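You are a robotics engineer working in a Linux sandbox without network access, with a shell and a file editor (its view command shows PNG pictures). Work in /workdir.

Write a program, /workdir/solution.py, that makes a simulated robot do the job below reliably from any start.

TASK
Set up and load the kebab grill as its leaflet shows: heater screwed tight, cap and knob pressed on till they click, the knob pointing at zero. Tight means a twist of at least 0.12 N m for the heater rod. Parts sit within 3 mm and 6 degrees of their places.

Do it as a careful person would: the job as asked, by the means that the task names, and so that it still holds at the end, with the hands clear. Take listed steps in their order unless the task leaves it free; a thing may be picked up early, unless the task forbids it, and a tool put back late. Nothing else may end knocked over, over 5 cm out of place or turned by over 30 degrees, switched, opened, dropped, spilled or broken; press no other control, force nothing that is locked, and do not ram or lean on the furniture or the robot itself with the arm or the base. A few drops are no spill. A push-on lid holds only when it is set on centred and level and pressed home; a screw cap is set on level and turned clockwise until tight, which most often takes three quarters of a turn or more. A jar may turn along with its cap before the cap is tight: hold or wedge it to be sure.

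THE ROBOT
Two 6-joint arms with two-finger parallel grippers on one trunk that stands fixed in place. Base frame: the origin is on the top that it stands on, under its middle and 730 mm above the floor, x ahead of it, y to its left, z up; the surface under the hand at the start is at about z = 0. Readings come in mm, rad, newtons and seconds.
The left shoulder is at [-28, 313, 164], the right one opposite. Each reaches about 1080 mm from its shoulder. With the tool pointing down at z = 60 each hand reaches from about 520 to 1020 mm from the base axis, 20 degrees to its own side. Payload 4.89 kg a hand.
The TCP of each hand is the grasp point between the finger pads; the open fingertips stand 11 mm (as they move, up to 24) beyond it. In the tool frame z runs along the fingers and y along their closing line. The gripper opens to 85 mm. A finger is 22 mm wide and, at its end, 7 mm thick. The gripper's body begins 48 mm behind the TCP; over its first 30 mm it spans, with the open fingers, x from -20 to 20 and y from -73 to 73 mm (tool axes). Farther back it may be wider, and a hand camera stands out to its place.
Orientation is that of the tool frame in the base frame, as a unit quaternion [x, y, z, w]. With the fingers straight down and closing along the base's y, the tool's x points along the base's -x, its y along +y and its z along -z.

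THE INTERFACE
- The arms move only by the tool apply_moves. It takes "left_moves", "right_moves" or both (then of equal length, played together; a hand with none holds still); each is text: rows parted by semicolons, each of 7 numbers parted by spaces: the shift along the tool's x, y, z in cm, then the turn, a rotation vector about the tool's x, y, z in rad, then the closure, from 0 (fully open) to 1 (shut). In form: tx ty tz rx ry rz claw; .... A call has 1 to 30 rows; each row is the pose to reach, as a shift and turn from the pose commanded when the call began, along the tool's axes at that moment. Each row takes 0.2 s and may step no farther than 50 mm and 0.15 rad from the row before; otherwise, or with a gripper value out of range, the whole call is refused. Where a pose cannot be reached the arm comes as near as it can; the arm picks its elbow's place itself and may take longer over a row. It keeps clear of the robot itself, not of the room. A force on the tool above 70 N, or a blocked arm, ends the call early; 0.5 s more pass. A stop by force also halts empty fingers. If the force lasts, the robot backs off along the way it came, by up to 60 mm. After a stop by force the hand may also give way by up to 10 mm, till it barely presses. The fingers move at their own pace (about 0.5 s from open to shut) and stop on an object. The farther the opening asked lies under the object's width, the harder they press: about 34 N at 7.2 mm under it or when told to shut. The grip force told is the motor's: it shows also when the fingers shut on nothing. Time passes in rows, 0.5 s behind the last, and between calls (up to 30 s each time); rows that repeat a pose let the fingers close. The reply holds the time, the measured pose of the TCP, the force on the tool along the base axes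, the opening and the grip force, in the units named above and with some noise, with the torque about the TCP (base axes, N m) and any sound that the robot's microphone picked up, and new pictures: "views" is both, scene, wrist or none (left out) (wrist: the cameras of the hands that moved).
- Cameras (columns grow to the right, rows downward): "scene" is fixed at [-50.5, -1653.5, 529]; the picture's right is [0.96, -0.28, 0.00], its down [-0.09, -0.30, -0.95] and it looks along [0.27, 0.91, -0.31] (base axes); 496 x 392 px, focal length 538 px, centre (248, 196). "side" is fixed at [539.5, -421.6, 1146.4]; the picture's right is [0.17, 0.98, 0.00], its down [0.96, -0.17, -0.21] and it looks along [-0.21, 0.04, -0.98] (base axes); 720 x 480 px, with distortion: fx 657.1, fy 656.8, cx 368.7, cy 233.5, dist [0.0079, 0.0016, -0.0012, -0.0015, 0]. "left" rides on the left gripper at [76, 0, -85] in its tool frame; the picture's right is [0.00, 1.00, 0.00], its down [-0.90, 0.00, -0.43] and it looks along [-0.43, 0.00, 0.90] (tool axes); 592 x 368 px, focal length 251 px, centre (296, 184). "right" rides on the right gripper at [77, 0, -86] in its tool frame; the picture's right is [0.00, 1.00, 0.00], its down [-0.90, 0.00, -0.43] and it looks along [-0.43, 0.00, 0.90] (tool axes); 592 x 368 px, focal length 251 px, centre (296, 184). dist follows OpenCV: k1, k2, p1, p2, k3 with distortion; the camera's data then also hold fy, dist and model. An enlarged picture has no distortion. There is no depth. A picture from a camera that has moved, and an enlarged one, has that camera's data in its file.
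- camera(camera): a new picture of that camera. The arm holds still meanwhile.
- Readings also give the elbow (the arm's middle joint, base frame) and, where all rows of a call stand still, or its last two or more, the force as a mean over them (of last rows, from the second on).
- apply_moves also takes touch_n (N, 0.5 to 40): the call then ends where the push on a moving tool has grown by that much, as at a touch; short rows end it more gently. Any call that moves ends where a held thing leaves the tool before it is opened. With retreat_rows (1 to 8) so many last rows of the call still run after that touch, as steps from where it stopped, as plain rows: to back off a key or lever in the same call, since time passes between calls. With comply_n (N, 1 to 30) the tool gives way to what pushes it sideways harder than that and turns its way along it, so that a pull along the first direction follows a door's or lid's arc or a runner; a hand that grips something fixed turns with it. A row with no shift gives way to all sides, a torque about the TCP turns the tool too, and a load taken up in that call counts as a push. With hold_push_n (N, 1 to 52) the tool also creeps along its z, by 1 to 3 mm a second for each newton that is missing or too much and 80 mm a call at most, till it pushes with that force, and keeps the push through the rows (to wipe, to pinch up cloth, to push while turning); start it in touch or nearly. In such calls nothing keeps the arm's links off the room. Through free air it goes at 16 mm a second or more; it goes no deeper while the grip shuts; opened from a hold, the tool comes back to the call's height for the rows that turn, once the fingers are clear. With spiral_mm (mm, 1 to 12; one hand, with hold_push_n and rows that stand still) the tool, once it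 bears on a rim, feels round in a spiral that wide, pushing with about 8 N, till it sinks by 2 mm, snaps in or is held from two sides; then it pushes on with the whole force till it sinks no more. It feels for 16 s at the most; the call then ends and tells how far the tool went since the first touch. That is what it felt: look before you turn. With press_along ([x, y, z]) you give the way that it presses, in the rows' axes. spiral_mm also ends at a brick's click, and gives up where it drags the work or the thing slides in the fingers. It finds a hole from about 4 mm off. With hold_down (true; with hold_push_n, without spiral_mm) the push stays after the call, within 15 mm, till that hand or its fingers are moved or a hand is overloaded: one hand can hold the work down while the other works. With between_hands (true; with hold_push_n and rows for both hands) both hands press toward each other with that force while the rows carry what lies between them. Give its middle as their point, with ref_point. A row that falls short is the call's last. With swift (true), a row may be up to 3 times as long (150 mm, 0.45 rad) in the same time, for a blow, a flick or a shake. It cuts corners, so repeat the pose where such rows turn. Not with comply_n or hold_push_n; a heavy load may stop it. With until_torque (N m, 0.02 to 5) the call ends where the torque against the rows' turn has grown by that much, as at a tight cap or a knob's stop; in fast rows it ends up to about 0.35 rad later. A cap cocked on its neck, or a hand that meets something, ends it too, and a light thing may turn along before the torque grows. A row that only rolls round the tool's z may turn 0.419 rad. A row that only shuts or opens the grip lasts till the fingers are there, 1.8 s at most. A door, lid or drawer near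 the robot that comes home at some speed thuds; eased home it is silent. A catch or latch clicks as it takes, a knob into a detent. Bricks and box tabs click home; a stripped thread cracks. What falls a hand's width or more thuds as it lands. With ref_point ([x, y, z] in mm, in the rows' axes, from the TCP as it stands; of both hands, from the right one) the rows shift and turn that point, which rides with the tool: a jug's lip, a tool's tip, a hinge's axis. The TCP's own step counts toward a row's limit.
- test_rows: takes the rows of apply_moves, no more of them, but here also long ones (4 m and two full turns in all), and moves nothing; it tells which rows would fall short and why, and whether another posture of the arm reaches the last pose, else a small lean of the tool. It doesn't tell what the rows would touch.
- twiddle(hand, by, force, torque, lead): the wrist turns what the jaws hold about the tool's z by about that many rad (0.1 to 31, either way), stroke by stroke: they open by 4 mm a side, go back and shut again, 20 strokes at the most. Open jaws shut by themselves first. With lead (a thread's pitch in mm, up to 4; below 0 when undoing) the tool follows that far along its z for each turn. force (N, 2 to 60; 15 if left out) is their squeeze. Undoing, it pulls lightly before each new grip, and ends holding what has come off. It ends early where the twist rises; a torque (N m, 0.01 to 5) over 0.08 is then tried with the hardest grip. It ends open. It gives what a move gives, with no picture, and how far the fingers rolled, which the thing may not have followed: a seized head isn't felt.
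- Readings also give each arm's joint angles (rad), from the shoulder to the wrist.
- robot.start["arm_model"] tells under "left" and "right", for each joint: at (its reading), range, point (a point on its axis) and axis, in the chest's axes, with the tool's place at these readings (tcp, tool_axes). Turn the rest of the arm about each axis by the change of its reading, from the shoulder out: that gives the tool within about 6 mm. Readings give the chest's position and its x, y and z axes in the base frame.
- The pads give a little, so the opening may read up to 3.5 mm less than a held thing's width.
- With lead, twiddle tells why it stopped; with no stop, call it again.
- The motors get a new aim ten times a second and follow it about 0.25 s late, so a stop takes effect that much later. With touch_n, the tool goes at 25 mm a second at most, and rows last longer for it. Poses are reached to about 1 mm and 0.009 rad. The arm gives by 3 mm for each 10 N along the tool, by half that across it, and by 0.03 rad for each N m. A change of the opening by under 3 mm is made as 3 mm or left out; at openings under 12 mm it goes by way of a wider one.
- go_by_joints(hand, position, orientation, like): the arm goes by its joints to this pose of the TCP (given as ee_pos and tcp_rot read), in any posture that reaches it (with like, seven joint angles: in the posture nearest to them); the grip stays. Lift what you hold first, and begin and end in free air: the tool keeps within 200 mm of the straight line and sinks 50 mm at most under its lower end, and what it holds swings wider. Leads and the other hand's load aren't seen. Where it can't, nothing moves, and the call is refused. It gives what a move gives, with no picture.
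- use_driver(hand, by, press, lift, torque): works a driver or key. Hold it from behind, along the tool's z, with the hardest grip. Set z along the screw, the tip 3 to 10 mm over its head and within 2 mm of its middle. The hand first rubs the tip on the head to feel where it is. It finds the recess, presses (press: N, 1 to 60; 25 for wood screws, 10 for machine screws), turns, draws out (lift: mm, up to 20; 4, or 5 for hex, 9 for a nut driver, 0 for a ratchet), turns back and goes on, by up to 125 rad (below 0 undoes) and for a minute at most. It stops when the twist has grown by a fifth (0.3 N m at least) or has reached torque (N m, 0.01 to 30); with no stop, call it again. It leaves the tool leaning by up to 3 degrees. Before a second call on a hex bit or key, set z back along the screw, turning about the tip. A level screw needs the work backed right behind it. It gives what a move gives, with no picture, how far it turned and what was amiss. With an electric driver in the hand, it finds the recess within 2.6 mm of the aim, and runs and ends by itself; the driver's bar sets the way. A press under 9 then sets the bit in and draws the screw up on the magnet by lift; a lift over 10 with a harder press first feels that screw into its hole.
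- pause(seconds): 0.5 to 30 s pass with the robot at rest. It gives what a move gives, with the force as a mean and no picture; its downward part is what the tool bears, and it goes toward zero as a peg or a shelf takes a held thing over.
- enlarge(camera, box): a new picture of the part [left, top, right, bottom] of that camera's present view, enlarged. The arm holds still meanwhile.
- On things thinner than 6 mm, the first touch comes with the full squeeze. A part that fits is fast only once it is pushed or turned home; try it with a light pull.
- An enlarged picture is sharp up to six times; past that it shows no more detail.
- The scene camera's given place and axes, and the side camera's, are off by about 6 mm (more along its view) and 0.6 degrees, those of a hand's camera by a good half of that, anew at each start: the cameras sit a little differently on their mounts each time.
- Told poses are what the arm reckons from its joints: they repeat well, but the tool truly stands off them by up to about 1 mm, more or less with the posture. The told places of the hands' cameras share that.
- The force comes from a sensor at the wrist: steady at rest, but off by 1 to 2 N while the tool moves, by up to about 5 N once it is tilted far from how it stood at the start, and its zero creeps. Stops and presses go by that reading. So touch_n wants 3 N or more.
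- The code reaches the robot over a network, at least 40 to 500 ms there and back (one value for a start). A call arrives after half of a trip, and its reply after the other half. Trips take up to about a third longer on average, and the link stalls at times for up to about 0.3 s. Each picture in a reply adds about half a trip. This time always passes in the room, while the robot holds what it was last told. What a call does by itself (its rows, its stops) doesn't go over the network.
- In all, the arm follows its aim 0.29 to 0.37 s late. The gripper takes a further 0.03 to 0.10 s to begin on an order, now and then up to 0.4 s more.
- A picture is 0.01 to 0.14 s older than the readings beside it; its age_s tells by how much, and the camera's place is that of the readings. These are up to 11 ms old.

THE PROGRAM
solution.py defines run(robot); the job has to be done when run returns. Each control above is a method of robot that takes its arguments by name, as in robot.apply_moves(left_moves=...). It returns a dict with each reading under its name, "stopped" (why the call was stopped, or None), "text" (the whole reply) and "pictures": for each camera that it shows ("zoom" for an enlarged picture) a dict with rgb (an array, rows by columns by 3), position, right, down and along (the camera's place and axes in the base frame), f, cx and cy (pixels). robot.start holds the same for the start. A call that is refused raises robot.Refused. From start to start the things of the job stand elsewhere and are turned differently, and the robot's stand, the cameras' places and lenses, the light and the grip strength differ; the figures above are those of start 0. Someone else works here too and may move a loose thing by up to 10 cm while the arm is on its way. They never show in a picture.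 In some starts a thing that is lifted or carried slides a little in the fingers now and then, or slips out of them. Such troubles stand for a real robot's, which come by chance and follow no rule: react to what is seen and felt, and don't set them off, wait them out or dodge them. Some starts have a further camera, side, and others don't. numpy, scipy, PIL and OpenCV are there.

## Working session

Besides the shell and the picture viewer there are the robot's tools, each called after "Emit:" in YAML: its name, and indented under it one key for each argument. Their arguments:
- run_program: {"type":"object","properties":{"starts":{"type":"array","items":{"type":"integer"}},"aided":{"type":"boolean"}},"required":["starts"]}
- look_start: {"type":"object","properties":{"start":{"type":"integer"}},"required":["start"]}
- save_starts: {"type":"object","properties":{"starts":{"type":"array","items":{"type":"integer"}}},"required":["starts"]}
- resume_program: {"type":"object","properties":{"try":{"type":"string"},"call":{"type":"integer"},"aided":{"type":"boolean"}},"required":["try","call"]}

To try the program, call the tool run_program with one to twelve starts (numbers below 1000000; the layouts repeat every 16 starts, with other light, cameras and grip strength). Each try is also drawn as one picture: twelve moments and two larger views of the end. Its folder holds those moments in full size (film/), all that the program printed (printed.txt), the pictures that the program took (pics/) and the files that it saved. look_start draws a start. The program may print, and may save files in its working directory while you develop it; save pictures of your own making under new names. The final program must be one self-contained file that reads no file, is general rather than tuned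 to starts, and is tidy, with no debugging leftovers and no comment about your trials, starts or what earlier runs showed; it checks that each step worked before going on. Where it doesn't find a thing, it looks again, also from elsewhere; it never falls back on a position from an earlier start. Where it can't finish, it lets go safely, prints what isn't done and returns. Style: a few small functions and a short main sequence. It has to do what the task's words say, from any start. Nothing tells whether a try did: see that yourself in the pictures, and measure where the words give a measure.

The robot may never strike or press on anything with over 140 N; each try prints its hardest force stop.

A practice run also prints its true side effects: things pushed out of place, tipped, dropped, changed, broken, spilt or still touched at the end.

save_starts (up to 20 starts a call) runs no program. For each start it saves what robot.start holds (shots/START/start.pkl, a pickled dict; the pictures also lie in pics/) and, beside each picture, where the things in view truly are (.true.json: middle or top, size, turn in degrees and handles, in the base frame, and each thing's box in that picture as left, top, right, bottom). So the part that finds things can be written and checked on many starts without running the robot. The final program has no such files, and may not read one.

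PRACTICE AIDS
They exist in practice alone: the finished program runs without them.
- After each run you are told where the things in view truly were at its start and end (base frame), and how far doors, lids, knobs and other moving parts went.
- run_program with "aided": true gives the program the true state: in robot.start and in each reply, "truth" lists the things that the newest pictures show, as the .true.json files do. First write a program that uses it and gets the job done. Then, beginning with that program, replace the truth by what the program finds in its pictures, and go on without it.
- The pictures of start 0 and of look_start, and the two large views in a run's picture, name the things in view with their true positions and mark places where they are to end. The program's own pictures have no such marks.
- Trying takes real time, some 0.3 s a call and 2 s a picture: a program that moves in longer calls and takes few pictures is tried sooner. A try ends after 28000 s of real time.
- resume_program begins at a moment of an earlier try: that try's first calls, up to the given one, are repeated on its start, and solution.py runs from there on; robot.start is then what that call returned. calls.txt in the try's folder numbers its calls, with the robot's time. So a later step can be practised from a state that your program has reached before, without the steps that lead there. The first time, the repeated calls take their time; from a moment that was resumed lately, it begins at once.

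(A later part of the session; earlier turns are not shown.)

```bash
cd /workdir; cat src/10_base.py src/20_view.py
```

```text
"""Sets up and loads the kebab grill: heater, glass tube, cap, drip cups, skewers, knob.

Lengths are in mm, angles in rad, and a pose is a 4 x 4 matrix (or a stack of them) in the base frame.
"""
from dataclasses import dataclass, replace
from itertools import product

import cv2
import numpy as np
from scipy import ndimage
from scipy.optimize import least_squares
from scipy.spatial.transform import Rotation

cv2.setNumThreads(1)
X, Y, Z = np.eye(3)
rad, norm, inv = np.radians, np.linalg.norm, np.linalg.inv
rng = np.random.default_rng(0)


class Trouble(Exception):
    """A step did not work, but may be tried again."""


# ---------------------------------------------------------------- geometry

def pose(axes=np.eye(3), place=(0, 0, 0)):
    axes, place = np.asarray(axes, float), np.asarray(place, float)
    T = np.zeros(np.broadcast_shapes(axes.shape[:-2], place.shape[:-1]) + (4, 4))
    T[..., :3, :3], T[..., :3, 3], T[..., 3, 3] = axes, place, 1
    return T


def shift(offset):
    return pose(place=offset)


def turn(axis, angle=1.0):
    vector = np.asarray(angle, float)[..., None] * axis
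    return pose(Rotation.from_rotvec(vector.reshape(-1, 3)).as_matrix().reshape(vector.shape + (3,)))


def at(T):
    return T[..., :3, 3]


def axis_of(T):
    return T[..., :3, 2]


def apply(T, points):
    return points @ np.swapaxes(T[..., :3, :3], -1, -2) + T[..., None, :3, 3]


def dot(a, b):
    return (a * b).sum(-1)


def unit(v):
    return v / (norm(v, axis=-1, keepdims=True) + 1e-9)


def pointing(axis, place=(0, 0, 0), towards=(0.0007, 0.0011, 1)):
    """The pose whose z is the given axis and whose x is nearest to `towards`."""
    z = unit(np.asarray(axis, float))
    y = unit(np.cross(z, towards))
    return pose(np.stack([np.cross(y, z), y, z], -1), place)


def rotvec(T):
    return Rotation.from_matrix(T[..., :3, :3]).as_rotvec()


def grid(*ranges):
    return np.stack(np.meshgrid(*ranges, indexing='ij'), -1).reshape(-1, len(ranges))


def circle(n):
    return np.arange(n) * 2 * np.pi / n


def cylinder(start, end, radius):
    return np.r_[start, end, radius]


def cylinder_distance(points, cylinders):
    """Distance from each point to the nearest of the solid cylinders."""
    start, end, radius = cylinders[:, :3], cylinders[:, 3:6], cylinders[:, 6]
    middle, axis, half = (start + end) / 2, unit(end - start), norm(end - start, axis=1) / 2
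    along = points @ axis.T - dot(middle, axis)
    squared = dot(points, points)[..., None] - 2 * points @ middle.T + dot(middle, middle) - along ** 2
    a, r = np.abs(along) - half, np.sqrt(np.maximum(squared, 0)) - radius
    return np.where((a > 0) & (r > 0), np.sqrt(a * a + r * r), np.maximum(a, r)).min(-1)


# ---------------------------------------------------------------- the robot's body

MIRROR = {'right': np.array([1, 1, 1]), 'left': np.array([1, -1, 1])}
SHOULDER = np.array([60, -420, 164.0])
UPPER, FORE, SIDEWAYS, WRIST, TOOL = 425, 392, 134, 100, 242
LIMITS = np.array([[-2.9, 2.9], [-1.6, 1.9], [0.25, 2.8], [-1.1, 4.7], [0.2, 2.9], [-2.9, 2.9]])
MAST = np.array([cylinder((12, 0, 0), (12, 0, 100), 48), cylinder((75, 0, 105), (-85, 0, 105), 32),
                 cylinder((14, 0, 110), (-180, 0, 860), 22), cylinder((-170, -130, 860), (-170, 130, 860), 90)])
FEET = np.array([cylinder(SHOULDER * m * (1, 1, 0), SHOULDER * m - 76 * Z, 102) for m in MIRROR.values()])
CAMERA = pose([[0, -0.903, -0.43], [1, 0, 0], [0, -0.43, 0.903]], (77, 0, -86))
DOWN = turn(Y, np.pi)


def skeleton(side, q):
    """The arm's links as (start, end, radius), from the foot to the flange, and the tool's pose."""
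    yaw, lean, bend, pitch, tilt, roll = np.moveaxis(np.asarray(q, float)[..., None], -2, 0)
    ahead = np.cos(yaw) * X + np.sin(yaw) * Y
    side_way = np.cross(Z, ahead)

    def leaning(angle):
        return np.sin(angle) * ahead + np.cos(angle) * Z

    base = SHOULDER + 0 * ahead
    elbow = base + UPPER * leaning(lean)
    wrist = elbow + FORE * leaning(lean + bend)
    link = leaning(lean + bend - pitch + np.pi / 2)
    z = side_way * np.cos(tilt) - leaning(lean + bend - pitch) * np.sin(tilt)
    x = -link * np.cos(roll) - np.cross(z, link) * np.sin(roll)
    knee = wrist + SIDEWAYS * side_way
    head = knee + WRIST * link
    links = [(base - 164 * Z, base + 10 * Z, 70), (base + 50 * side_way, base + 150 * side_way, 66),
             (base + 138 * side_way, elbow + 138 * side_way, 54), (elbow + 150 * side_way, elbow + 10 * side_way, 68),
             (elbow + 7 * side_way, wrist + 7 * side_way, 48), (wrist - 20 * side_way, knee, 48),
             (knee - 22 * link, head, 48), (head - 22 * z, head + 85 * z, 46)]
    m = MIRROR[side]
    tool = pose(np.stack([x * m, np.cross(z * m, x * m), z * m], -1), (head + TOOL * z) * m)
    return [(a * m, b * m, r) for a, b, r in links], tool


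def joints_for(side, T):
    """Joint angles that put the tool at these poses, in the arm's usual posture; NaN where there are none."""
    m = MIRROR[side]
    x, z = T[..., :3, 0] * m, axis_of(T) * m
    head = at(T) * m - TOOL * z - SHOULDER
    with np.errstate(invalid='ignore', divide='ignore'):
        yaw = np.arctan2(head[..., 1], head[..., 0]) - np.arcsin(SIDEWAYS / np.hypot(head[..., 0], head[..., 1]))
        ahead = np.cos(yaw)[..., None] * X + np.sin(yaw)[..., None] * Y
        link = unit(np.cross(z, np.cross(Z, ahead)))
        out, up = dot(head - WRIST * link, ahead), dot(head - WRIST * link, Z)
        bend = np.arccos((out ** 2 + up ** 2 - UPPER ** 2 - FORE ** 2) / (2 * UPPER * FORE))
        lean = np.arctan2(out, up) - np.arctan2(FORE * np.sin(bend), UPPER + FORE * np.cos(bend))
        q = np.stack([yaw, lean, bend, lean + bend - np.arctan2(-link[..., 2], dot(link, ahead)),
                      np.arccos(dot(z, np.cross(Z, ahead))), np.arctan2(-dot(x, np.cross(z, link)), -dot(x, link))], -1)
    q = (q - LIMITS.mean(1) + np.pi) % (2 * np.pi) - np.pi + LIMITS.mean(1)
    return np.where(((q >= LIMITS[:, 0]) & (q <= LIMITS[:, 1])).all(-1, keepdims=True), q, np.nan)


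def fingertip(opening):
    """How far the fingertips stand beyond the TCP."""
    return 24 - 13 * (np.minimum(opening, 85) / 85) ** 2.5


def hand_spheres(opening):
    """Spheres (x, y, z, radius) that cover the gripper and its camera, in the tool's frame."""
    y, tip = opening / 2, fingertip(opening)
    outer = np.array([0, 53 + 11 * opening / 85, -62 - 24 * opening / 85, 16])
    finger = [(x, y + 3.3, tip - z, 3.5) for x in (-7.5, 0, 7.5) for z in (3.5, 11, 19, 28)]
    finger += [(x, y + 8, tip - z, 5.5) for x in (-3, 3) for z in (11, 20, 29)]
    finger += [(x, y + out, tip - z, 12) for x in (-6, 6) for out, z in ((10, 43), (22, 50))]
    finger += [outer, (outer + (0, y + 22, tip - 50, 20)) / 2, (0, 15 + y / 3, -62, 21), (0, 27, -85, 21)]
    body = [(0, 0, -122, 44), (-44, 0, -94, 22), (-44, 0, -110, 22), (81, 0, -100, 24), (55, 0, -118, 12)]
    return np.vstack([finger, np.multiply(finger, (1, -1, 1, 1)), body])


def link_spheres(links):
    """Spheres along the moving links: their centres, radii and link numbers."""
    spheres = [(a + (b - a) * t, r, k) for k, ((a, b, r), n) in enumerate(zip(links, (0, 3, 8, 3, 9, 4, 3, 4)))
               for t in np.linspace(0, 1, n)]
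    centres, radii, numbers = zip(*spheres)
    return np.stack(centres, -2), np.array(radii, float), np.array(numbers)


def segment_distance(points, start, end):
    span = (end - start)[..., None, :]
    offset = points - start[..., None, :]
    return norm(offset - np.clip(dot(offset, span) / dot(span, span), 0, 1)[..., None] * span, axis=-1)


# ---------------------------------------------------------------- pictures

class View:
    """A picture with its camera's pose; `hidden` marks the pixels that are not to be looked at."""

    def __init__(self, picture, arm, robot_spheres):
        axes = Rotation.from_matrix(np.stack([picture[k] for k in ('right', 'down', 'along')], -1)).as_matrix()
        self.told = pose(axes, picture['position'])
        self.side, self.T = arm.side, self.told @ arm.mount
        self.f, self.centre = picture['f'], np.array([picture['cx'], picture['cy']]) - 0.5
        self.rgb, self.robot = picture['rgb'], robot_spheres
        self.hide(())

    def hide(self, parts):
        """Marks the robot and these parts as hidden."""
        self.hidden, self.cache = np.zeros(self.rgb.shape[:2], np.uint8), {}
        for *centre, radius in np.vstack([self.robot] + [part.spheres() + (0, 0, 0, 3) for part in parts]):
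            outline = apply(pointing(centre - at(self.T), centre) @ turn(Z, circle(12)), radius * X[None])[:, 0]
            if self.depth(outline).min() > 5:
                cv2.fillConvexPoly(self.hidden, self.project(outline).round().astype(np.int32), 1)

    def depth(self, points):
        return (points - at(self.T)) @ axis_of(self.T)

    def project(self, points):
        local = (points - at(self.T)) @ self.T[:3, :3]
        return self.centre + self.f * local[..., :2] / np.maximum(local[..., 2:], 1)

    def ray(self, pixels):
        """The lines of sight through these pixels, one unit deep."""
        return (pixels - self.centre) / self.f @ self.T[:3, :2].T + axis_of(self.T)


def sample(image, pixels, outside=0):
    """The image's values at these pixels, of any shape."""
    flat = np.asarray(pixels, np.float32).reshape(-1, 2)
    rows = np.resize(flat, (-(-len(flat) // 1024), 1024, 2))
    values = cv2.remap(image, rows, None, cv2.INTER_LINEAR, borderValue=(outside,) * 4)
    return values.reshape(rows.shape[0] * 1024, -1)[:len(flat)].reshape(pixels.shape[:-1] + image.shape[2:])


def stereo(a, b, middle, near, far):
    """Surface points around `middle`, between two depths, from two views that were taken side by side."""
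    if (at(b.T) - at(a.T)) @ a.T[:3, 0] < 0:
        a, b = b, a
    base = at(b.T) - at(a.T)
    axes = pointing(base, towards=axis_of(a.T))[:3, :3] @ [[0, 0, 1], [0, -1, 0], [1, 0, 0]]
    least = int(a.f * norm(base) / far)
    count = (int(a.f * norm(base) / near) - least) // 16 * 16 + 16
    local = (middle - at(a.T)) @ axes
    height, width = a.hidden.shape
    pixels = grid(np.arange(height) - height / 2, np.arange(-count, width) - width / 2)[:, ::-1].reshape(height, -1, 2)
    rays = (pixels / a.f + local[:2] / local[2]) @ axes[:, :2].T + axes[:, 2]
    seen = [view.project(at(view.T) + 1000 * (rays - offset / a.f * axes[:, 0])) for view, offset in ((a, 0), (b, least))]
    images = [cv2.GaussianBlur(sample(view.rgb, p), (0, 0), 0.8) for view, p in zip((a, b), seen)]
    matcher = cv2.StereoSGBM_create(0, count, 5, P1=600, P2=4000, disp12MaxDiff=1, preFilterCap=31, uniquenessRatio=10,
                                    speckleWindowSize=200, speckleRange=1, mode=cv2.STEREO_SGBM_MODE_SGBM_3WAY)
    disparity = matcher.compute(*images) / 16
    points = at(a.T) + rays * (a.f * norm(base) / (np.maximum(disparity, 1) + least))[..., None]
    good = (disparity > 1) & (disparity < count - 2)
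    for view in (a, b):
        good &= sample(view.hidden, view.project(points), 1) == 0
    return points[good]


def levelled(points):
    """Surface points, raised or lowered so that the table's top among them lies at zero."""
    plan = np.c_[points[:, :2] - points[:, :2].mean(0), np.ones(len(points))]
    low = np.abs(points[:, 2]) < 25
    plane = np.r_[0, 0, np.percentile(points[low, 2], 35)]
    for tolerance in (8, 5, 3, 2, 2):
        near = np.abs(points[:, 2] - plan @ plane) < tolerance
        plane = np.linalg.lstsq(plan[near], points[near, 2], rcond=None)[0]
    return points - np.outer(plan @ plane, Z)


def agreement(points, view, surface):
    """For each point: 1 if the surface seen from a view passes through it, -1 if it lies beyond it, else 0."""
    depths = np.full(np.add(view.hidden.shape, 4) // 2, np.nan)
    rows, columns = depths.shape

    def cells(p):
        return tuple(np.clip(view.project(p) / 2 + 1, 0, (columns - 1, rows - 1)).astype(int).T[::-1])

    np.fmin.at(depths, cells(surface), view.depth(surface))
    depths[[0, -1]] = depths[:, [0, -1]] = np.nan
    gap = depths[cells(points)] - view.depth(points)
    return (np.abs(gap) < 14).astype(int) - (gap > 22)


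def height_map(points, corner, shape, cell, share, least):
    """The height under which a share of each cell's points lie; NaN for cells with too few."""
    cells = np.round((points[:, :2] - corner) / cell).astype(int)
    inside = ((cells >= 0) & (cells < shape)).all(1)
    numbers, z = np.ravel_multi_index(cells[inside].T, shape), points[inside, 2]
    order = np.lexsort((z, numbers))
    numbers, first, count = np.unique(numbers[order], return_index=True, return_counts=True)
    heights = np.full(shape, np.nan)
    heights.flat[numbers[count >= least]] = z[order][first + (share * (count - 1)).astype(int)][count >= least]
    return heights
```

```bash
cd /workdir; cat src/30_see.py src/35_detect.py
```

```text
# ---------------------------------------------------------------- the parts, and how they look

# Middle and spread of log(red / green), log(blue / green) and log(brightest channel).
COLOURS = {'green': ((-0.55, -0.65, 4.8), (0.3, 0.4, 1.0)), 'purple': ((0.45, 0.33, 5.0), (0.3, 0.2, 1.0)),
           'red': ((0.72, -0.08, 4.8), (0.33, 0.25, 1.0)), 'tan': ((0.16, -0.2, 5.2), (0.15, 0.17, 0.6)),
           'brown': ((0.32, -0.2, 4.7), (0.15, 0.18, 0.6)), 'dark': ((0.0, 0.05, 3.9), (0.17, 0.2, 0.75)),
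           'white': ((0.02, -0.03, 5.45), (0.12, 0.16, 0.5)), 'grey': ((-0.02, 0.05, 5.3), (0.12, 0.15, 0.9)),
           'glass': ((-0.06, 0.0, 5.1), (0.18, 0.2, 0.8))}


@dataclass
class Piece:
    """A hollow cylinder along a part's z; `edges` weighs its outline."""
    low: float
    high: float
    outer: float
    inner: float = 0
    colour: str = None
    edges: float = 1
    x: float = 0
    y: float = 0


class Kind:
    """A sort of part."""

    def __init__(self, name, pieces, clear=False):
        self.name, self.pieces, self.clear = name, pieces, clear
        self.table = np.array([(p.x, p.y, p.low, p.high, p.outer, p.inner) for p in pieces])
        self.length, self.radius = self.table[:, 3].max(), self.table[:, 4].max()
        self.middle = shift(self.length / 2 * Z)

    def hides(self, points, eye):
        """Which points lie behind this part as seen from the eye, all in the part's frame."""
        low, high, outer, inner = self.table[:, 2:].T + np.array([[0.3], [-0.3], [-0.3], [0.3]])
        way = (eye - points)[:, None] + 1e-6
        start = points[:, None, :2] - self.table[:, :2]
        ends = np.clip(np.sort([(z - points[:, 2:]) / way[..., 2] for z in (low, high)], 0), 0, 1)
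        nearest = np.clip(-dot(start, way[..., :2]) / dot(way[..., :2], way[..., :2]), *ends)
        radii = [norm(start + t[..., None] * way[..., :2], axis=-1) for t in (nearest, *ends)]
        return ((ends[1] > ends[0]) & (radii[0] < outer) & (np.maximum(*radii[1:]) > inner)).any(1) & (not self.clear)

    def marks(self, eye, density):
        """What the eye should see, as rows of a point, an edge's direction there, a weight and a colour's number.

        Edges have numbers below 0. Seen from aside, a clear part has one for each rim and side, as all have to show.
        """
        rows, aside = [], abs(unit(eye - at(self.middle))[2]) < 0.7
        groups = -1 - np.arange(4) * (self.clear and aside)
        faint = 0.3 if self.clear and not aside else 1

        def add(piece, radius, angle, z, along, weight, number):
            radius, angle, z = (a.ravel() for a in np.broadcast_arrays(radius, angle, z))
            c, s, one = np.cos(angle), np.sin(angle), np.ones(len(z))
            way = (0 * one, 0 * one, one) if along else (-s, c, 0 * one)
            rows.append(np.stack([piece.x + radius * c, piece.y + radius * s, z, *way, weight * one, number * one], 1))

        for p in self.pieces:
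            facing = np.arctan2(eye[1] - p.y, eye[0] - p.x)
            grazing = np.arccos(min(1, p.outer / (np.hypot(eye[0] - p.x, eye[1] - p.y) + 1e-6)))
            count = int((p.high - p.low) * density / 3) + 1
            heights = (p.low + (p.high - p.low) * (np.arange(count) + 0.5) / count)[:, None]
            for radius, (z, weight, group) in product((p.outer, p.inner), zip((p.high, p.low), (1, faint), groups)):
                if radius and p.edges:
                    add(p, radius, circle(int(7 * density * np.sqrt(radius))) + facing, z, False, p.edges * weight, group)
            for angle, group in zip((facing - grazing, facing + grazing), groups[2:]):
                if p.edges and grazing > 0.5:
                    add(p, p.outer, angle, heights, True, p.edges * min(1, grazing) * faint, group)
            if p.colour:
                number = list(COLOURS).index(p.colour)
                add(p, p.inner + (p.outer - p.inner) * 0.6, circle(8), np.array([[p.low], [p.high]]), False, 1, number)
                if grazing > 0.7 and abs(unit(eye - p.high * Z)[2]) < 0.85:
                    add(p, p.outer, facing + np.array([-0.5, 0, 0.5]), heights, False, 1, number)
        rows = np.vstack(rows)
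        return rows[~self.hides(rows[:, :3], eye)]


PLATE, PEG_TOP, SHAFT_OUT = 50, 76, 141.5
PEGS = 74 * apply(turn(Z, circle(8) + np.pi / 8), X[None])[:, 0]
GRILL = Kind('grill', [Piece(0, 48, 108, colour='red'), Piece(48, PLATE, 105.5, colour='grey'),
                       Piece(PLATE, 61.5, 19.5, 9.6), Piece(0, 32, 37, colour='dark', edges=0, x=-SHAFT_OUT),
                       Piece(32, 42.5, 3, x=-SHAFT_OUT)]
             + [Piece(0, 32, 12, edges=0, x=x - SHAFT_OUT, y=y) for x, y in grid([-26, 26], [-26, 26])]
             + [Piece(PLATE, PEG_TOP, 7.5, 5, x=x, y=y) for x, y, _ in PEGS])
HEATER = Kind('heater', [Piece(0, 16, 9, edges=0), Piece(16, 27.3, 13.6, colour='white'), Piece(27.3, 112, 10.2),
                         Piece(112, 135.2, 12.8, colour='white'), Piece(135.2, 146, 3.9)])
TUBE = Kind('tube', [Piece(0, 136, 23.2, 20.8, 'glass')], clear=True)
CAP = Kind('cap', [Piece(0, 4.5, 20, edges=0), Piece(4.5, 6, 25.7, 11.1, 'grey'), Piece(6, 23, 11.1, colour='dark')])
CUP = Kind('cup', [Piece(0, 1, 26, 9.3, 'grey', edges=0), Piece(1, 17.5, 26, 24.7), Piece(1, 12, 9.3, 8.2)])
CAP_LEVEL = 184
READY_GRILL = Kind('grill with cap and cups', GRILL.pieces + [
    replace(piece, low=piece.low + z, high=piece.high + z, x=x, y=y)
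    for kind, places in ((CAP, [CAP_LEVEL * Z]), (CUP, PEGS + PLATE * Z)) for x, y, z in places for piece in kind.pieces])
KNOB = Kind('knob', [Piece(0, 18.2, 13, colour='white')])
SKEWER = Kind('skewer', [Piece(0, 3, 1, edges=0), Piece(3, 35, 1.9), Piece(35, 60.5, 13.5, colour='red', edges=0),
                         Piece(60.5, 66.3, 14.6, colour='purple', edges=0.6), Piece(66.3, 84, 12, colour='tan', edges=0),
                         Piece(84, 109, 13.5, colour='red', edges=0), Piece(109, 115, 14.2, colour='green', edges=0.6),
                         Piece(115, 133, 11, colour='tan', edges=0), Piece(133, 143, 1.9),
                         Piece(143, 178.5, 7.8, colour='brown')])


@dataclass(eq=False)
class Part:
    """A thing on the table or in a hand; `score` tells how well the pictures bore its pose out."""
    kind: Kind
    T: np.ndarray
    score: float = 0
    placed: bool = False
    tries: int = 0

    @property
    def middle(self):
        return at(self.T @ self.kind.middle)

    @property
    def upright(self):
        return self.T[2, 2] > 0.8

    def solids(self):
        t = self.kind.table
        return np.c_[apply(self.T, t[:, :3]), apply(self.T, t[:, [0, 1, 3]]), t[:, 4]]

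    def outline(self):
        """Points around the part's two ends."""
        return apply(self.T @ turn(Z, circle(8)), self.kind.radius * X + np.outer([0, self.kind.length], Z)).reshape(-1, 3)

    def spheres(self):
        """Spheres (x, y, z, radius) that about cover the part."""
        length, radius = self.kind.length, min(self.kind.radius, self.kind.length / 2)
        ring = (self.kind.radius - radius) * apply(turn(Z, circle(8)), X[None])[:, 0]
        heights = np.linspace(0.8 * radius, length - 0.8 * radius, int(length / radius * 0.8))
        centres = np.unique((ring + np.outer(heights, Z)[:, None]).reshape(-1, 3), axis=0)
        return np.c_[apply(self.T, centres), np.full(len(centres), radius + 1)]


def layer(view, number, blur):
    """A view's likeness to a colour, or for number -1 its edges as vectors of twice their angle; last, where it is valid."""
    if (number, blur) not in view.cache:
        if blur:
            image = cv2.GaussianBlur(layer(view, number, 0), (0, 0), blur)
        else:
            logs = np.log(cv2.GaussianBlur(view.rgb.astype(np.float32), (0, 0), 0.8) + 8)
            if number < 0:
                gx, gy = (cv2.Scharr(logs, -1, *order) / 32 for order in ((1, 0), (0, 1)))
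                doubled = np.stack([dot(gx, gx) - dot(gy, gy), 2 * dot(gx, gy)], -1) / 3
                size = norm(doubled, axis=-1, keepdims=True) ** 0.5 + 1e-6
                image = doubled / (size * (size + 0.04))
            else:
                middle, spread = list(COLOURS.values())[number]
                shade = np.dstack([logs[..., ::2] - logs[..., 1:2], logs.max(-1)])
                image = np.exp(-(((shade - middle) / spread) ** 2).sum(-1, keepdims=True) / 2)
            image = (np.dstack([image, np.ones_like(view.hidden)]) * (1 - view.hidden[..., None])).astype(np.float32)
        view.cache[number, blur] = image
    return view.cache[number, blur]


class Match:
    """Tells how well the views bear out poses near a part's own; `blur` is the tolerance in mm."""

    def __init__(self, part, views, blur, others=(), density=1.0):
        self.terms, self.density, self.lines = [], density, [np.zeros((1, 6))]
        for view in (v for v in views if v.depth(part.middle) > 20):
            marks = part.kind.marks(apply(inv(part.T), at(view.T)[None])[0], density)
            for other in others:
                if segment_distance(other.middle[None], part.middle, at(view.T))[0] < 150:
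                    local = apply(inv(other.T), np.vstack([apply(part.T, marks[:, :3]), at(view.T)]))
                    marks = marks[~other.kind.hides(local[:-1], local[-1])]
            points, ways = apply(part.T, marks[:, :3]), marks[:, 3:6] @ part.T[:3, :3].T
            self.lines.append(np.c_[points, unit(np.cross(ways, points - at(view.T)))][marks[:, 7] < 0])
            sigma = 1.5 ** round(np.log(max(blur * view.f / view.depth(part.middle), 0.6)) / np.log(1.5))
            u, v = unit(view.project(points + ways) - view.project(points)).T
            doubled = np.c_[v * v - u * u, -2 * u * v] * np.sqrt(1 + sigma ** 2 / 4)
            for number in np.unique(marks[:, 7]).astype(int):
                k = marks[:, 7] == number
                self.terms.append((view, layer(view, max(number, -1), sigma), number, marks[k], doubled[k] if number < 0 else 1))

    def __call__(self, poses):
        sums = {}
        for view, image, number, marks, gains in self.terms:
            values = sample(image, view.project(apply(poses, marks[:, :3])))
            sums[number] = sums.get(number, 0) + np.stack([dot(values[..., :-1], gains), values[..., -1]]) @ marks[:, 6]
        means = {number: s[0] / (s[1] + (20 if number < 0 else 2) * self.density) for number, s in sums.items()}
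        edges = [np.logaddexp(0, 40 * mean) / 40 for number, mean in means.items() if number < 0] or [np.zeros(len(poses))]
        colours = [mean for number, mean in means.items() if number >= 0] or [0.5]
        return np.prod(edges, 0) ** (1 / len(edges)) * (0.3 + np.mean(colours, 0))

    def stiffness(self, frame):
        """How far the edges move in the views, squared, for small shifts and turns along a frame's axes."""
        lines = np.vstack(self.lines)
        across = lines[:, 3:] @ frame[:3, :3]
        moves = np.c_[across, np.cross(apply(inv(frame), lines[:, :3]), across)]
        return moves.T @ moves / len(moves)


def refine(part, views, reach, swing, others=(), free=(1, 1, 1, 1, 1, 0), frame=None, rounds=4, sharp=0.35):
    """Fits a part to the views, from up to `reach` mm and `swing` rad off, along the free axes of a frame."""
    frame = part.T @ part.kind.middle if frame is None else frame
    scale, mean = np.multiply(free, [reach] * 3 + [swing] * 3), np.zeros(6)

    def poses(steps):
        return frame @ shift(steps[..., :3] * scale[:3]) @ turn(steps[..., 3:] * scale[3:]) @ inv(frame) @ part.T

    for k, blur in enumerate(np.geomspace(max(reach / 3, 0.6), sharp, rounds)):
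        match = Match(Part(part.kind, poses(mean)), views, blur, others)
        stiffness = match.stiffness(frame) * np.outer(scale, scale) / (blur * (1 if k else 2)) ** 2
        spread = np.linalg.cholesky(inv(stiffness + 2 * np.eye(6)))
        for _ in range(4):
            steps = np.vstack([mean, mean + rng.normal(size=(80 if k else 160, 6)) @ spread.T])
            best = steps[np.argsort(0.003 * dot(steps, steps) - match(poses(steps)))[:10]]
            spread = np.linalg.cholesky(0.5 * (best - mean).T @ (best - mean) / len(best) + 0.3 * spread @ spread.T)
            mean = best.mean(0)
    fitted = Part(part.kind, poses(mean))
    fitted.score = Match(fitted, views, sharp, others)(fitted.T[None])[0]
    return fitted


def views_of(point, views, most=4):
    """The views that show a point most nearly head on."""
    shown = [v for v in views if v.depth(point) > 0 and sample(v.hidden, v.project(point[None]), 1)[0] == 0]
    return sorted(shown, key=lambda v: norm(point - at(v.T)) / np.sqrt(v.f))[:most]


def search(kind, attitudes, spots, views, count, step=3.0):
    """The most likely poses of a kind, among these attitudes at the table's spots."""
    found = []
    tiles = np.floor(spots[:, :2] / 90)
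    for tile in np.unique(tiles, axis=0):
        places = spots[(tiles == tile).all(1)]
        near = views_of(places.mean(0) + at(attitudes[0] @ kind.middle) * Z, views, 4)
        for attitude in attitudes if len(near) >= min(len(views), 2) else ():
            poses = shift(places) @ attitude
            scores = Match(Part(kind, shift(places.mean(0)) @ attitude), near, step * 0.55, density=0.5)(poses)
            found += [Part(kind, poses[k], scores[k]) for k in np.argsort(-scores)[:12]]
    return distinct(found, max(kind.radius, 15))[:count]


def distinct(parts, gap):
    """The best of each group of parts that lie within a gap of each other."""
    kept, middles = [], np.zeros((0, 3))
    for part in sorted(parts, key=lambda p: -p.score):
        if (norm(middles - part.middle, axis=1) > gap).all():
            kept, middles = kept + [part], np.vstack([middles, part.middle])
    return kept


def mount_error(views, grill):
    """How a hand's camera sits on its mount, from where its views show the grill's pegs."""
    marks = PEGS + PEG_TOP * Z
    fits = [refine(grill, [view], 12, 0.04, free=np.ones(6), rounds=7) for view in views]
    seen = [(view, apply(inv(view.T) @ fit.T, marks)) for view, fit in zip(views, fits) if fit.score > 0.25]
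    if len(seen) < 4:
        raise Trouble('the grill did not show well enough to calibrate on')

    def misses(p):
        pegs = apply(grill.T @ shift(p[6:8] @ [X, Y]) @ turn(Z, p[8] / 100), marks)
        cameras = [view.told @ shift(p[:3]) @ turn(p[3:6] / 600) for view, _ in seen]
        sights = [unit(apply(inv(camera), pegs)) - unit(local) for camera, (_, local) in zip(cameras, seen)]
        return np.r_[300 * np.ravel(sights), p[:6] / 8]

    p = least_squares(misses, np.zeros(9), loss='soft_l1', f_scale=0.5).x
    return shift(p[:3]) @ turn(p[3:6] / 600)


# How many there are of each kind, and the least score that counts as seeing one, in the order of their claims.
STOCK = {CAP: (1, 0.36), HEATER: (1, 0.3), KNOB: (1, 0.38), CUP: (8, 0.27), TUBE: (1, 0.15), SKEWER: (8, 0.15)}


def lying(kind, count):
    return shift(kind.radius * Z) @ turn(Z, circle(count)) @ turn(Y, np.pi / 2) @ inv(kind.middle)


def attitudes_of(kind):
    """The ways in which a kind may rest, in groups from the most likely on."""
    standing, over = [np.eye(4)], [shift(kind.length * Z) @ DOWN]
    if kind is SKEWER:
        pitch, yaw = grid([0, 0.35], circle(24)).T
        return [turn(Z, yaw) @ turn(Y, np.pi / 2 - pitch) @ shift(-112 * Z)]
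    return {HEATER: [standing, lying(kind, 32)], TUBE: [standing, lying(kind, 36)[:18]],
            KNOB: [standing, lying(kind, 16)[:8]]}.get(kind, [standing, over])


def spots_for(kind, views, box):
    """Where to search in a box (two corners), and how far apart; a skewer is searched for by its green ring."""
    step = 5 if kind is TUBE else 3
    spots = grid(*(np.arange(*ends, step) for ends in np.transpose(box)), [15, 35, 55] if kind is SKEWER else [5])
    if kind is not SKEWER:
        return spots, step
    green = np.sort([sample(layer(view, 0, 0.6), view.project(spots))[:, 0] for view in views], 0)
    return spots[green[-2] > 0.27], step


def overlap(part, others):
    pairs = [pair for other in others for pair in ((part, other), (other, part))]
    return any(cylinder_distance(a.middle[None], b.solids())[0] < 4 for a, b in pairs)


def detect(kind, views, box, known, wanted, credit):
    """Up to `wanted` parts of a kind that the views show within a box, besides the known things."""
    for view in views:
        view.hide([part for part in known if kind in (TUBE, KNOB) and part.kind is not GRILL])
    spots, step = spots_for(kind, views, box)
    found, fits = [], []
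    for attitudes in attitudes_of(kind) if len(spots) else ():
        if sum(part.score > 1.25 * STOCK[kind][1] for part in found) < wanted:
            rough = [part for part in search(kind, attitudes, spots, views, 100, step) if not overlap(part, known)]
            for part in sorted(rough, key=lambda p: -p.score * credit(p))[:3 * wanted + 5]:
                fits.append(refine(part, views_of(part.middle, views), 9, 0.25 if kind in (SKEWER, CUP) else 0.08, known))
                fits[-1].score *= credit(fits[-1])
            found = []
            for part in sorted(fits, key=lambda p: -p.score):
                if part.score > STOCK[kind][1] and not overlap(part, known + found):
                    found.append(part)
    for view in views:
        view.hide(())
    return found[:wanted]


def with_mark(knob, views):
    """The knob's pose with its z out of the marked end and its x along the red mark; None if no mark shows."""
    spokes = apply(turn(Z, circle(360)), np.outer(np.linspace(5, 11.5, 8), X) + KNOB.length * Z)
    best, contrast = None, 0.12
    for T in (knob.T, knob.T @ shift(KNOB.length * Z) @ DOWN):
        facing = [view for view in views if unit(at(view.T) - knob.middle) @ axis_of(T) > 0.3]
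        logs = [np.log(sample(view.rgb, view.project(apply(T, spokes))) + 8.0) for view in facing]
        red = ndimage.gaussian_filter1d(sum(((log[..., 0] - log[..., 1]).mean(1) for log in logs), np.zeros(360)), 3, mode='wrap')
        if (red.max() - np.median(red)) / max(len(facing), 1) > contrast:
            best, contrast = T @ turn(Z, circle(360)[red.argmax()]), (red.max() - np.median(red)) / len(facing)
    return best
```

```bash
cd /workdir; cat src/40_arm.py src/50_world.py
```

```text
# ---------------------------------------------------------------- the room and the arms

class Relief:
    """Heights over a grid of cells, and the distance from them."""

    def __init__(self, heights, corner, cell, reach):
        self.heights, self.corner, self.cell = heights, np.r_[corner, 0], cell
        levels = np.arange(0, heights.max() + reach + cell, cell)
        flat = np.stack([cv2.distanceTransform(np.uint8(heights < z), cv2.DIST_L2, 5) for z in levels])
        flat = np.minimum(flat, reach / cell + 1) ** 2
        squared = flat.copy()
        for k in range(1, int(reach / cell) + 1):
            np.minimum(squared[k:], flat[:-k] + k * k, out=squared[k:])
        self.field = np.moveaxis((np.sqrt(squared) - 0.5) * cell, 0, -1)
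        self.reach = reach

    def distance(self, points):
        cells = np.moveaxis((points - self.corner) / self.cell, -1, 0)
        distance = ndimage.map_coordinates(self.field, cells, order=1, cval=self.reach)
        return np.where(distance < self.reach - self.cell, distance, 1e3)

    def height(self, points):
        cells = np.moveaxis((points - self.corner)[..., :2] / self.cell, -1, 0)
        return ndimage.map_coordinates(self.heights, cells, order=0, cval=1e3)


class Arm:
    """One arm: its state, its camera, and its moves; `grasp` is the held part's pose in the tool's frame."""

    def __init__(self, world, side):
        self.world, self.side = world, side
        self.mount = np.eye(4)
        self.held, self.grasp, self.width = None, np.eye(4), 0
        self.closure, self.strength, self.bumps = 0.0, 50, []
        self.base = SHOULDER * MIRROR[side]

    def read(self, name):
        return np.array(self.world.readings[f'{self.side}_{name}'])

    @property
    def T(self):
        return pose(Rotation.from_quat(self.read('tcp_rot')).as_matrix(), self.read('ee_pos'))

    @property
    def q(self):
        return np.delete(self.read('joint angles'), 2)

    @property
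    def other(self):
        return next(arm for arm in self.world.arms if arm is not self)

    def spheres(self):
        centres, radii, _ = link_spheres(skeleton(self.side, self.q)[0])
        hand = hand_spheres(self.read('opening'))
        foot = [(*self.base[:2], z, 74) for z in (0, 50, 100, 164)]
        return np.vstack([foot, np.c_[centres, radii + 4], np.c_[apply(self.T, hand[:, :3]), hand[:, 3]]])

    def cylinders(self, q):
        links, tool = skeleton(self.side, q)
        links.append((at(tool) - 110 * axis_of(tool), at(tool) - 10 * axis_of(tool), 100))
        links[2:] = [(a, b, r + 35) for a, b, r in links[2:]]
        return np.array([cylinder(a - 0.6 * r * unit(b - a), b + 0.6 * r * unit(b - a), r) for a, b, r in links])

    def yaw_towards(self, point):
        x, y, _ = (point - self.base) * MIRROR[self.side]
        return np.arctan2(y, x)

    def yaw_range(self, yaw, solids):
        """How far the shoulder can turn either way from a yaw before it meets one of the solids."""
        q = np.outer(np.arange(-2.9, 2.9, 0.05), np.eye(6)[0])
        centres, radii, numbers = link_spheres(skeleton(self.side, q)[0])
        blocked = q[(cylinder_distance(centres, solids) - radii)[:, numbers == 1].min(1) < 5, 0]
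        return blocked[blocked < yaw].max(initial=-3), blocked[blocked >= yaw].min(initial=3)

    def resting(self):
        """Joint angles that keep the arm up, with its shoulder turned off the table as far as there is room."""
        options = np.array([[yaw, -0.4, 0.9, 0.5, np.pi / 2, yaw] for yaw in (1.5, 1.1, 0.7, 0.3, -0.1, -0.9, -1.3, -2.2)])
        low, high = self.yaw_range(self.q[0], self.world.solids())
        room = self.clearance(options, self.world.obstacles(self, np.zeros((0, 7))), 85)
        return options[np.argmax(np.minimum(room, 10) + 1e4 * ((low < options[:, 0]) & (options[:, 0] < high)))]

    def rest(self):
        if np.abs(self.q - self.resting()).max() > 0.1:
            self.travel(self.resting())

    def gaps(self, q, distance, opening=None):
        """How far the spheres of arm, hand and load keep from the robot and from `distance`, and their radii.

        With an opening given, the hand counts as empty."""
        hand = hand_spheres(self.read('opening') if opening is None else opening)
        load = Part(self.held.kind, self.grasp).spheres() if self.held and opening is None else np.zeros((0, 4))
        load[:, 3] += 0.08 * norm(load[:, :3], axis=1)
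        links, tool = skeleton(self.side, q)
        centres, radii, numbers = link_spheres(links)
        centres = np.concatenate([centres, apply(tool, hand[:, :3]), apply(tool, load[:, :3])], 1)
        radii, numbers = np.r_[radii, hand[:, 3], load[:, 3]], np.r_[numbers, [8] * len(hand), [9] * len(load)]
        gaps, own = distance(centres), numbers < 9
        gaps = np.minimum(gaps, np.where(own & (numbers >= 4), cylinder_distance(centres, FEET), np.inf))
        for k, first, keep_out in ((0, 4, 8), (1, 5, 20), (2, 5, 20), (4, 7, 0)):
            a, b, r = links[k]
            gaps = np.minimum(gaps, np.where(numbers >= first, segment_distance(centres, a, b) - r - keep_out * own, np.inf))
        head = (at(tool) - TOOL * axis_of(tool) - self.base) * MIRROR[self.side]
        gaps[:, 3] = np.minimum(gaps[:, 3], head[:, 0] * np.cos(q[:, 0]) + head[:, 1] * np.sin(q[:, 0]) + 20)
        return gaps - radii - np.clip(radii / 6 - 1, 0, 5), radii

    def clearance(self, q, distance, opening=None):
        q = np.reshape(q, (-1, 6))
        return np.where(np.isfinite(q).all(1), self.gaps(np.nan_to_num(q), distance, opening)[0].min(1), -1e3)

    def move(self, targets, **options):
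        """Plays tool poses as rows; the grip stays as self.closure says."""
        steps = inv(self.T) @ np.asarray(targets)
        return self.play(np.c_[at(steps) / 10, rotvec(steps)], **options)

    def play(self, rows, **options):
        text = ';'.join(' '.join(f'{v:.4f}' for v in (*row, self.closure)) for row in rows)
        return self.world.call('apply_moves', **{f'{self.side}_moves': text}, **options)

    def follow(self, path, speed=32):
        """Goes along a path of joint angles, easing in and out."""
        for start, end in zip(path, path[1:]):
            tools = skeleton(self.side, np.linspace(start, end, 40))[1]
            steps = inv(tools[:-1]) @ tools[1:]
            pace = max(norm(at(steps), axis=1).max() / speed, norm(rotvec(steps), axis=1).max() / 0.12)
            count = int(39 * max(pace, np.abs(end - start).max() / 39 / 0.14)) + 3
            weights = np.minimum(np.minimum(np.arange(count) + 1, np.arange(count, 0, -1)) / 2.5, 1)
            tools = skeleton(self.side, start + (end - start) * (np.cumsum(weights) / weights.sum())[:, None])[1]
            for rows in np.array_split(tools, (count + 29) // 30):
                reply = self.move(rows)
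                if reply['stopped'] or norm(at(self.T) - at(rows[-1])) > 12:
                    raise Trouble(f"the {self.side} arm was held up: {reply['stopped']}")

    def route(self, goal, distance, margin=12):
        """A path of joint angles to the goal that keeps clear: straight, over the top, or by two random trees."""
        start = self.q
        if np.isnan(goal).any():
            raise Trouble(f'the {self.side} arm does not reach there')
        ends = [np.minimum(gaps, max(gaps.min(), 2)) - 1 for gaps in self.gaps(np.array([start, goal]), distance)[0]]

        def free(a, b):
            if np.isnan(b).any():
                return False
            q = np.linspace(a, b, int(np.abs(b - a) @ (700, 700, 600, 400, 400, 200) / 15) + 2)
            near = [gaps + 50 * np.abs(q - end).max(1, keepdims=True) for gaps, end in zip(ends, (start, goal))]
            least = np.minimum(margin, np.minimum(*near))
            return all((self.gaps(q[k::4], distance)[0] >= least[k::4]).all() for k in range(min(4, len(q))))

        trees = [[(start,)], [(goal,)]]
        for tree, rise in product(trees, (50, 110, 180)):
            q = joints_for(self.side, shift(rise * Z) @ skeleton(self.side, tree[0][0])[1])
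            tree += [tree[-1] + (q,)] if free(tree[-1][-1], q) else []
        pairs = sorted(product(*trees), key=lambda pair: len(pair[0]) + len(pair[1]))
        path = next((a + b[::-1] for a, b in pairs if free(a[-1], b[-1])), None)
        for k in range(1200):
            if path:
                break
            grown, other = trees[k % 2], trees[1 - k % 2]
            aim = np.clip(start + (goal - start) * rng.random() + rng.normal(size=6) * (0.4 + k / 600), *LIMITS.T)
            branch = min(grown, key=lambda b: norm(b[-1] - aim))
            q = branch[-1] + (aim - branch[-1]) * min(1, rng.uniform(0.15, 0.8) / norm(aim - branch[-1]))
            if free(branch[-1], q):
                grown.append(branch + (q,))
                meeting = min(other, key=lambda b: norm(b[-1] - q))
                if free(q, meeting[-1]):
                    path = (grown[-1] + meeting[::-1])[::-1 if k % 2 else 1]
        if not path:
            raise Trouble(f'no free way for the {self.side} arm')
        short = [0]
        while short[-1] < len(path) - 1:
            i = short[-1]
            short.append(next(j for j in range(len(path) - 1, i, -1) if j == i + 1 or free(path[i], path[j])))
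        return [path[i] for i in short]

    def travel(self, goal):
        self.follow(self.route(goal, self.world.obstacles(self, self.other.cylinders(self.other.q))))

    def glide(self, target, step=20, **options):
        """Moves the tool in a straight line."""
        whole = inv(self.T) @ target
        count = int(max(norm(at(whole)) / step, norm(rotvec(whole)) / 0.08)) + 1
        share = np.linspace(0, 1, min(count, 30) + 1)[1:, None]
        return self.play(share * np.r_[at(whole) / 10, rotvec(whole)], **options)

    def grip(self, opening):
        closure, self.closure = self.closure, float(np.clip(1 - opening / 85, 0, 1))
        if closure != self.closure:
            self.play(np.zeros((1, 6)))

    def close_on(self, width, force):
        """Shuts the grip on a thing in stages, so that the fingers meet it slowly."""
        for opening in (width + 5, width + 1.7):
            if self.read('opening') > opening + 2.5:
                self.grip(opening)
        self.grip(width - 7.2 * force / self.strength)
        self.width = width

    def holding(self):
        """The held part, where it is now."""
        return Part(self.held.kind, self.T @ self.grasp)

    def photo(self, points=None, least=0):
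        """A view from the hand's camera: all of it, or enlarged around some points, to a field at least so wide."""
        self.world.call('pause', seconds=0.5)
        if points is None:
            picture = self.world.call('camera', camera=self.side)['pictures'][self.side]
        else:
            wide = self.world.wide[self.side]
            local = apply(inv(self.T @ CAMERA @ self.mount), np.reshape(points, (-1, 3)))
            size = np.array(wide['rgb'].shape[1::-1])
            pixels = np.clip((wide['cx'], wide['cy']) + wide['f'] * local[:, :2] / np.maximum(local[:, 2:], 1), 0, size)
            share = max(*(np.ptp(pixels, axis=0) / size * 1.15), least * wide['f'] / local[:, 2].mean() / size[0])
            half = size * np.clip(share, 1 / 6, 1) / 2
            centre = np.clip((pixels.min(0) + pixels.max(0)) / 2, half, size - half)
            box = np.r_[centre - half, centre + half].round().astype(int).tolist()
            picture = self.world.call('enlarge', camera=self.side, box=box)['pictures']['zoom']
        return View(picture, self, self.world.robot_spheres())


class World:
    """The robot, and all that it knows of the table: the parts, the room's relief, and the finer one of the ground."""
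    CORNER, SIZE, UNSEEN, BOARD = np.array([-300, -1500]), np.array([1100, 2600]), 300, 10

    def __init__(self, robot):
        self.robot, self.readings = robot, dict(robot.start)
        self.wide = dict(robot.start['pictures'])
        self.left, self.right = self.arms = [Arm(self, 'left'), Arm(self, 'right')]
        self.grill, self.parts, self.lost, self.mirages = None, [], [], []
        self.searches = 0
        self.bounds = np.array([[-420, -1300], [720, 560]], float)
        self.ground = np.full(self.SIZE // 4, np.nan)
        self.scan([])

    def call(self, name, **arguments):
        try:
            reply = getattr(self.robot, name)(**arguments)
        except self.robot.Refused as refusal:
            raise Trouble(f'{name} was refused: {refusal}')
        self.readings.update(reply)
        return reply

    def all(self, kind):
        return [part for part in self.parts if part.kind is kind]

    def loose(self, kind):
        return [part for part in self.all(kind) if not part.placed]

    def besides(self, part):
        return [other for other in self.parts if other is not part]

    def lose(self, part):
        """Strikes off a part that is no longer where it was thought to be."""
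        self.parts.remove(part)
        self.lost.append(part)

    def solids(self):
        standing = [part for part in self.parts if all(part is not arm.held for arm in self.arms)]
        return np.vstack([MAST] + [part.solids() for part in standing])

    def robot_spheres(self):
        mast = [(*(c[:3] + (c[3:6] - c[:3]) * t), c[6] + 3) for c in MAST[:3]
                for t in np.linspace(0, 1, int(norm(c[3:6] - c[:3]) / 25))]
        return np.vstack([mast] + [arm.spheres() for arm in self.arms])

    def unknown(self, points, gap):
        """Which points lie on none of the known parts."""
        result = np.ones(len(points), bool)
        for part in self.parts:
            near = np.flatnonzero(norm(points - part.middle, axis=1) < part.kind.length / 2 + 2 * part.kind.radius + 40)
            result[near] &= cylinder_distance(points[near], part.solids()) > gap * (1 + part.kind.clear)
        return result

    def scan(self, pairs):
        """Maps the table from pairs of views from high up; a point counts if more pairs bear it out than see through it."""
        scans = [(a, levelled(stereo(a, b, middle, 0.4 * a.depth(middle), a.depth(middle) + 80))) for a, b, middle in pairs]
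        self.points = np.vstack([np.zeros((0, 3))] + [off_robot(surface[::3], view) for view, surface in scans])
        self.votes = sum((agreement(self.points, *scan) for scan in scans), np.zeros(len(self.points)))
        self.map_room()

    def map_room(self):
        """Builds the reliefs of all that is not a known part; what no view has reached counts as high."""
        self.points[~self.unknown(self.points, 14), 2] = 0
        cells = self.SIZE // 10
        heights = height_map(self.points[self.votes >= 2], self.CORNER, cells, 10, 0.75, 3)
        places = self.CORNER + 10 * grid(*map(np.arange, cells)).reshape(*cells, 2)
        self.seen = ndimage.binary_fill_holes(ndimage.binary_closing(np.isfinite(heights), iterations=2))
        far = np.min([norm(places - arm.base[:2], axis=-1) for arm in self.arms], 0) > 300
        heights = ndimage.grey_opening(np.nan_to_num(heights), 2)
        heights[~self.seen & far & (places[..., 0] > 250)] = self.UNSEEN
        close = ndimage.map_coordinates(np.isfinite(self.ground), np.indices(cells) * 2.5, order=0)
        self.room = Relief(np.where(heights > np.where(close, 70, 20), heights, -1), self.CORNER, 10, 100)
        ground = np.minimum(np.nan_to_num(self.ground), 80)
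        self.floor = Relief(np.select([ground < 5.5, ground < 17], [-1, self.BOARD], ground), self.CORNER, 4, 24)

    def scan_closely(self, a, b, middle):
        """Takes the ground's heights around a point from two close views, and corrects the room's by them."""
        surface = stereo(a, b, middle, 0.5 * a.depth(middle), (a.depth(middle) + middle[2]) * 1.2)
        tall = self.points[:, 2] > 15
        self.votes[tall] += 2 * np.minimum(agreement(self.points[tall], a, surface), 0)
        surface = off_robot(surface[::2], a)
        shown, heights = (height_map(points, self.CORNER, self.ground.shape, 4, 0.4, 4)
                          for points in (surface, surface[self.unknown(surface, 6)]))
        nearest = ndimage.distance_transform_edt(np.isnan(heights), return_distances=False, return_indices=True)
        around = np.minimum(ndimage.minimum_filter(heights[tuple(nearest)], 7), self.BOARD)
        filled = np.where(np.isnan(heights), around, heights)
        shown = ndimage.binary_fill_holes(ndimage.binary_closing(np.isfinite(shown), iterations=3))
        self.ground = np.where(ndimage.binary_erosion(shown, iterations=2), ndimage.median_filter(filled, 3), self.ground)
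        self.map_room()

    def obstacles(self, arm, other=None):
        """The distance function of all that an arm has to keep clear of; the other arm rests unless it is given."""
        solids = np.vstack([self.solids(), arm.other.cylinders(arm.other.resting()) if other is None else other])
        low = solids[:, [2, 5]].max(1) + solids[:, 6] < 200

        def distance(points):
            inside = np.minimum(points[..., :2] - self.bounds[0], self.bounds[1] - points[..., :2]).min(-1)
            gaps = np.min([inside, points[..., 2], cylinder_distance(points, solids[~low]), self.room.distance(points)], 0)
            near = points[..., 2] < 290
            gaps[near] = np.min([gaps[near], cylinder_distance(points[near], solids[low]), self.floor.distance(points[near])], 0)
            return gaps
        return distance

    def credit(self, part):
        """How far the room's relief speaks for a part: it stands clear of other things, and shows there if it is tall."""
        if sum(overlap(part, [mirage]) for mirage in self.mirages if mirage.kind is part.kind) > 1:
            return 0
        ring = apply(turn(Z, circle(24)), X[None])[:, 0]
        around, rim = (self.room.height(part.middle + (part.kind.radius + more) * ring) for more in (25, -4))
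        crowded = (around > 60).mean() > 0.35
        missing = part.kind is TUBE and part.upright and not (np.abs(rim - 140) < 30).any()
        return 0.5 if crowded or missing else 1

    def take_stock(self, kinds, views, box):
        for kind in kinds:
            missing = STOCK[kind][0] - len(self.all(kind))
            self.parts += detect(kind, views, box, self.parts, missing, self.credit) if missing else []
            self.map_room()

    def stations(self, arm, middle, distance, base, wish):
        """Pairs of joint angles from which an arm's camera sees a point, with their costs."""
        angles = grid(rad([0, 18, 36]), circle(8), circle(12))
        angles = angles[(angles[:, 0] > 0) | (angles[:, 1] == 0)]
        sights = turn(Z, angles[:, 1]) @ turn(Y, angles[:, 0]) @ turn(Z, angles[:, 2] - angles[:, 1]) @ DOWN
        tools = [shift(middle) @ sights @ shift([s * base / 2, 0, -distance]) @ turn(X, -rad(11)) @ inv(CAMERA)
                 for s in (-1, 1)]
        q = joints_for(arm.side, np.stack(tools, 1))
        cost = wish(sights) + 0.5 * np.abs(q[:, 0] - arm.q) @ (1, 1, 1, 0.5, 0.5, 0.3)
        low, high = arm.yaw_range(arm.q[0], self.solids())
        usable = (np.abs(q[:, 0] - q[:, 1]).max(1) < 0.7) & (low < q[:, 0, 0]) & (q[:, 0, 0] < high)
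        return [(cost[k], arm, q[k]) for k in np.flatnonzero(usable)]

    def look(self, middle, distance, widths, arms=None, base=60, wish=lambda sights: 12 * (1 + sights[:, 2, 2])):
        """Views of a point from a hand's camera, from one place or from two that lie `base` apart."""
        arms = arms or self.arms
        clear = {arm: self.obstacles(arm) for arm in arms}
        options = [(cost + more / 30, arm, q) for arm in arms for more in (0, 70, 160)
                   for cost, arm, q in self.stations(arm, middle, distance + more, base, wish)]
        for _, arm, q in sorted(options, key=lambda option: option[0]):
            if self.in_sight(arm, q, middle) and arm.clearance(q, clear[arm], 85).min() > 12:
                break
        else:
            raise Trouble('no place to look from')
        if len(self.parts) > 1:
            arm.other.rest()
        arm.grip(85)
        arm.travel(q[0])
        views = [arm.photo(middle, width) if width else arm.photo() for width in widths]
        if base:
            arm.follow([arm.q, q[1]])
            views += [arm.photo(middle, width) if width else arm.photo() for width in widths]
        return views

    def in_sight(self, arm, q, middle):
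        links, tools = skeleton(arm.side, q)
        line = middle + (at(tools @ CAMERA)[:, None] - middle) * np.linspace(0.2, 0.9, 12)[:, None]
        tall = [p.solids() for p in self.parts if p.upright and norm((p.middle - middle)[:2]) > 20 and p.kind.length > 100]
        solids = np.vstack([MAST, arm.other.cylinders(arm.other.resting())] + tall)
        return min(cylinder_distance(line, solids).min(), *((segment_distance(line, a, b) - r).min() for a, b, r in links[:6])) > 12

    def move_grill(self, T):
        """Notes the grill's new pose, for it and for what sits on it."""
        change = T @ inv(self.grill.T)
        for part in self.parts:
            part.T = change @ part.T if part.placed else part.T


def off_robot(points, view):
    """The points that do not lie on the robot as it stood for a view."""
    for *centre, radius in view.robot[view.robot[:, 2] - view.robot[:, 3] < World.UNSEEN]:
        points = points[norm(points - centre, axis=1) > radius + 15]
    return points[points[:, 2] > -15]
```

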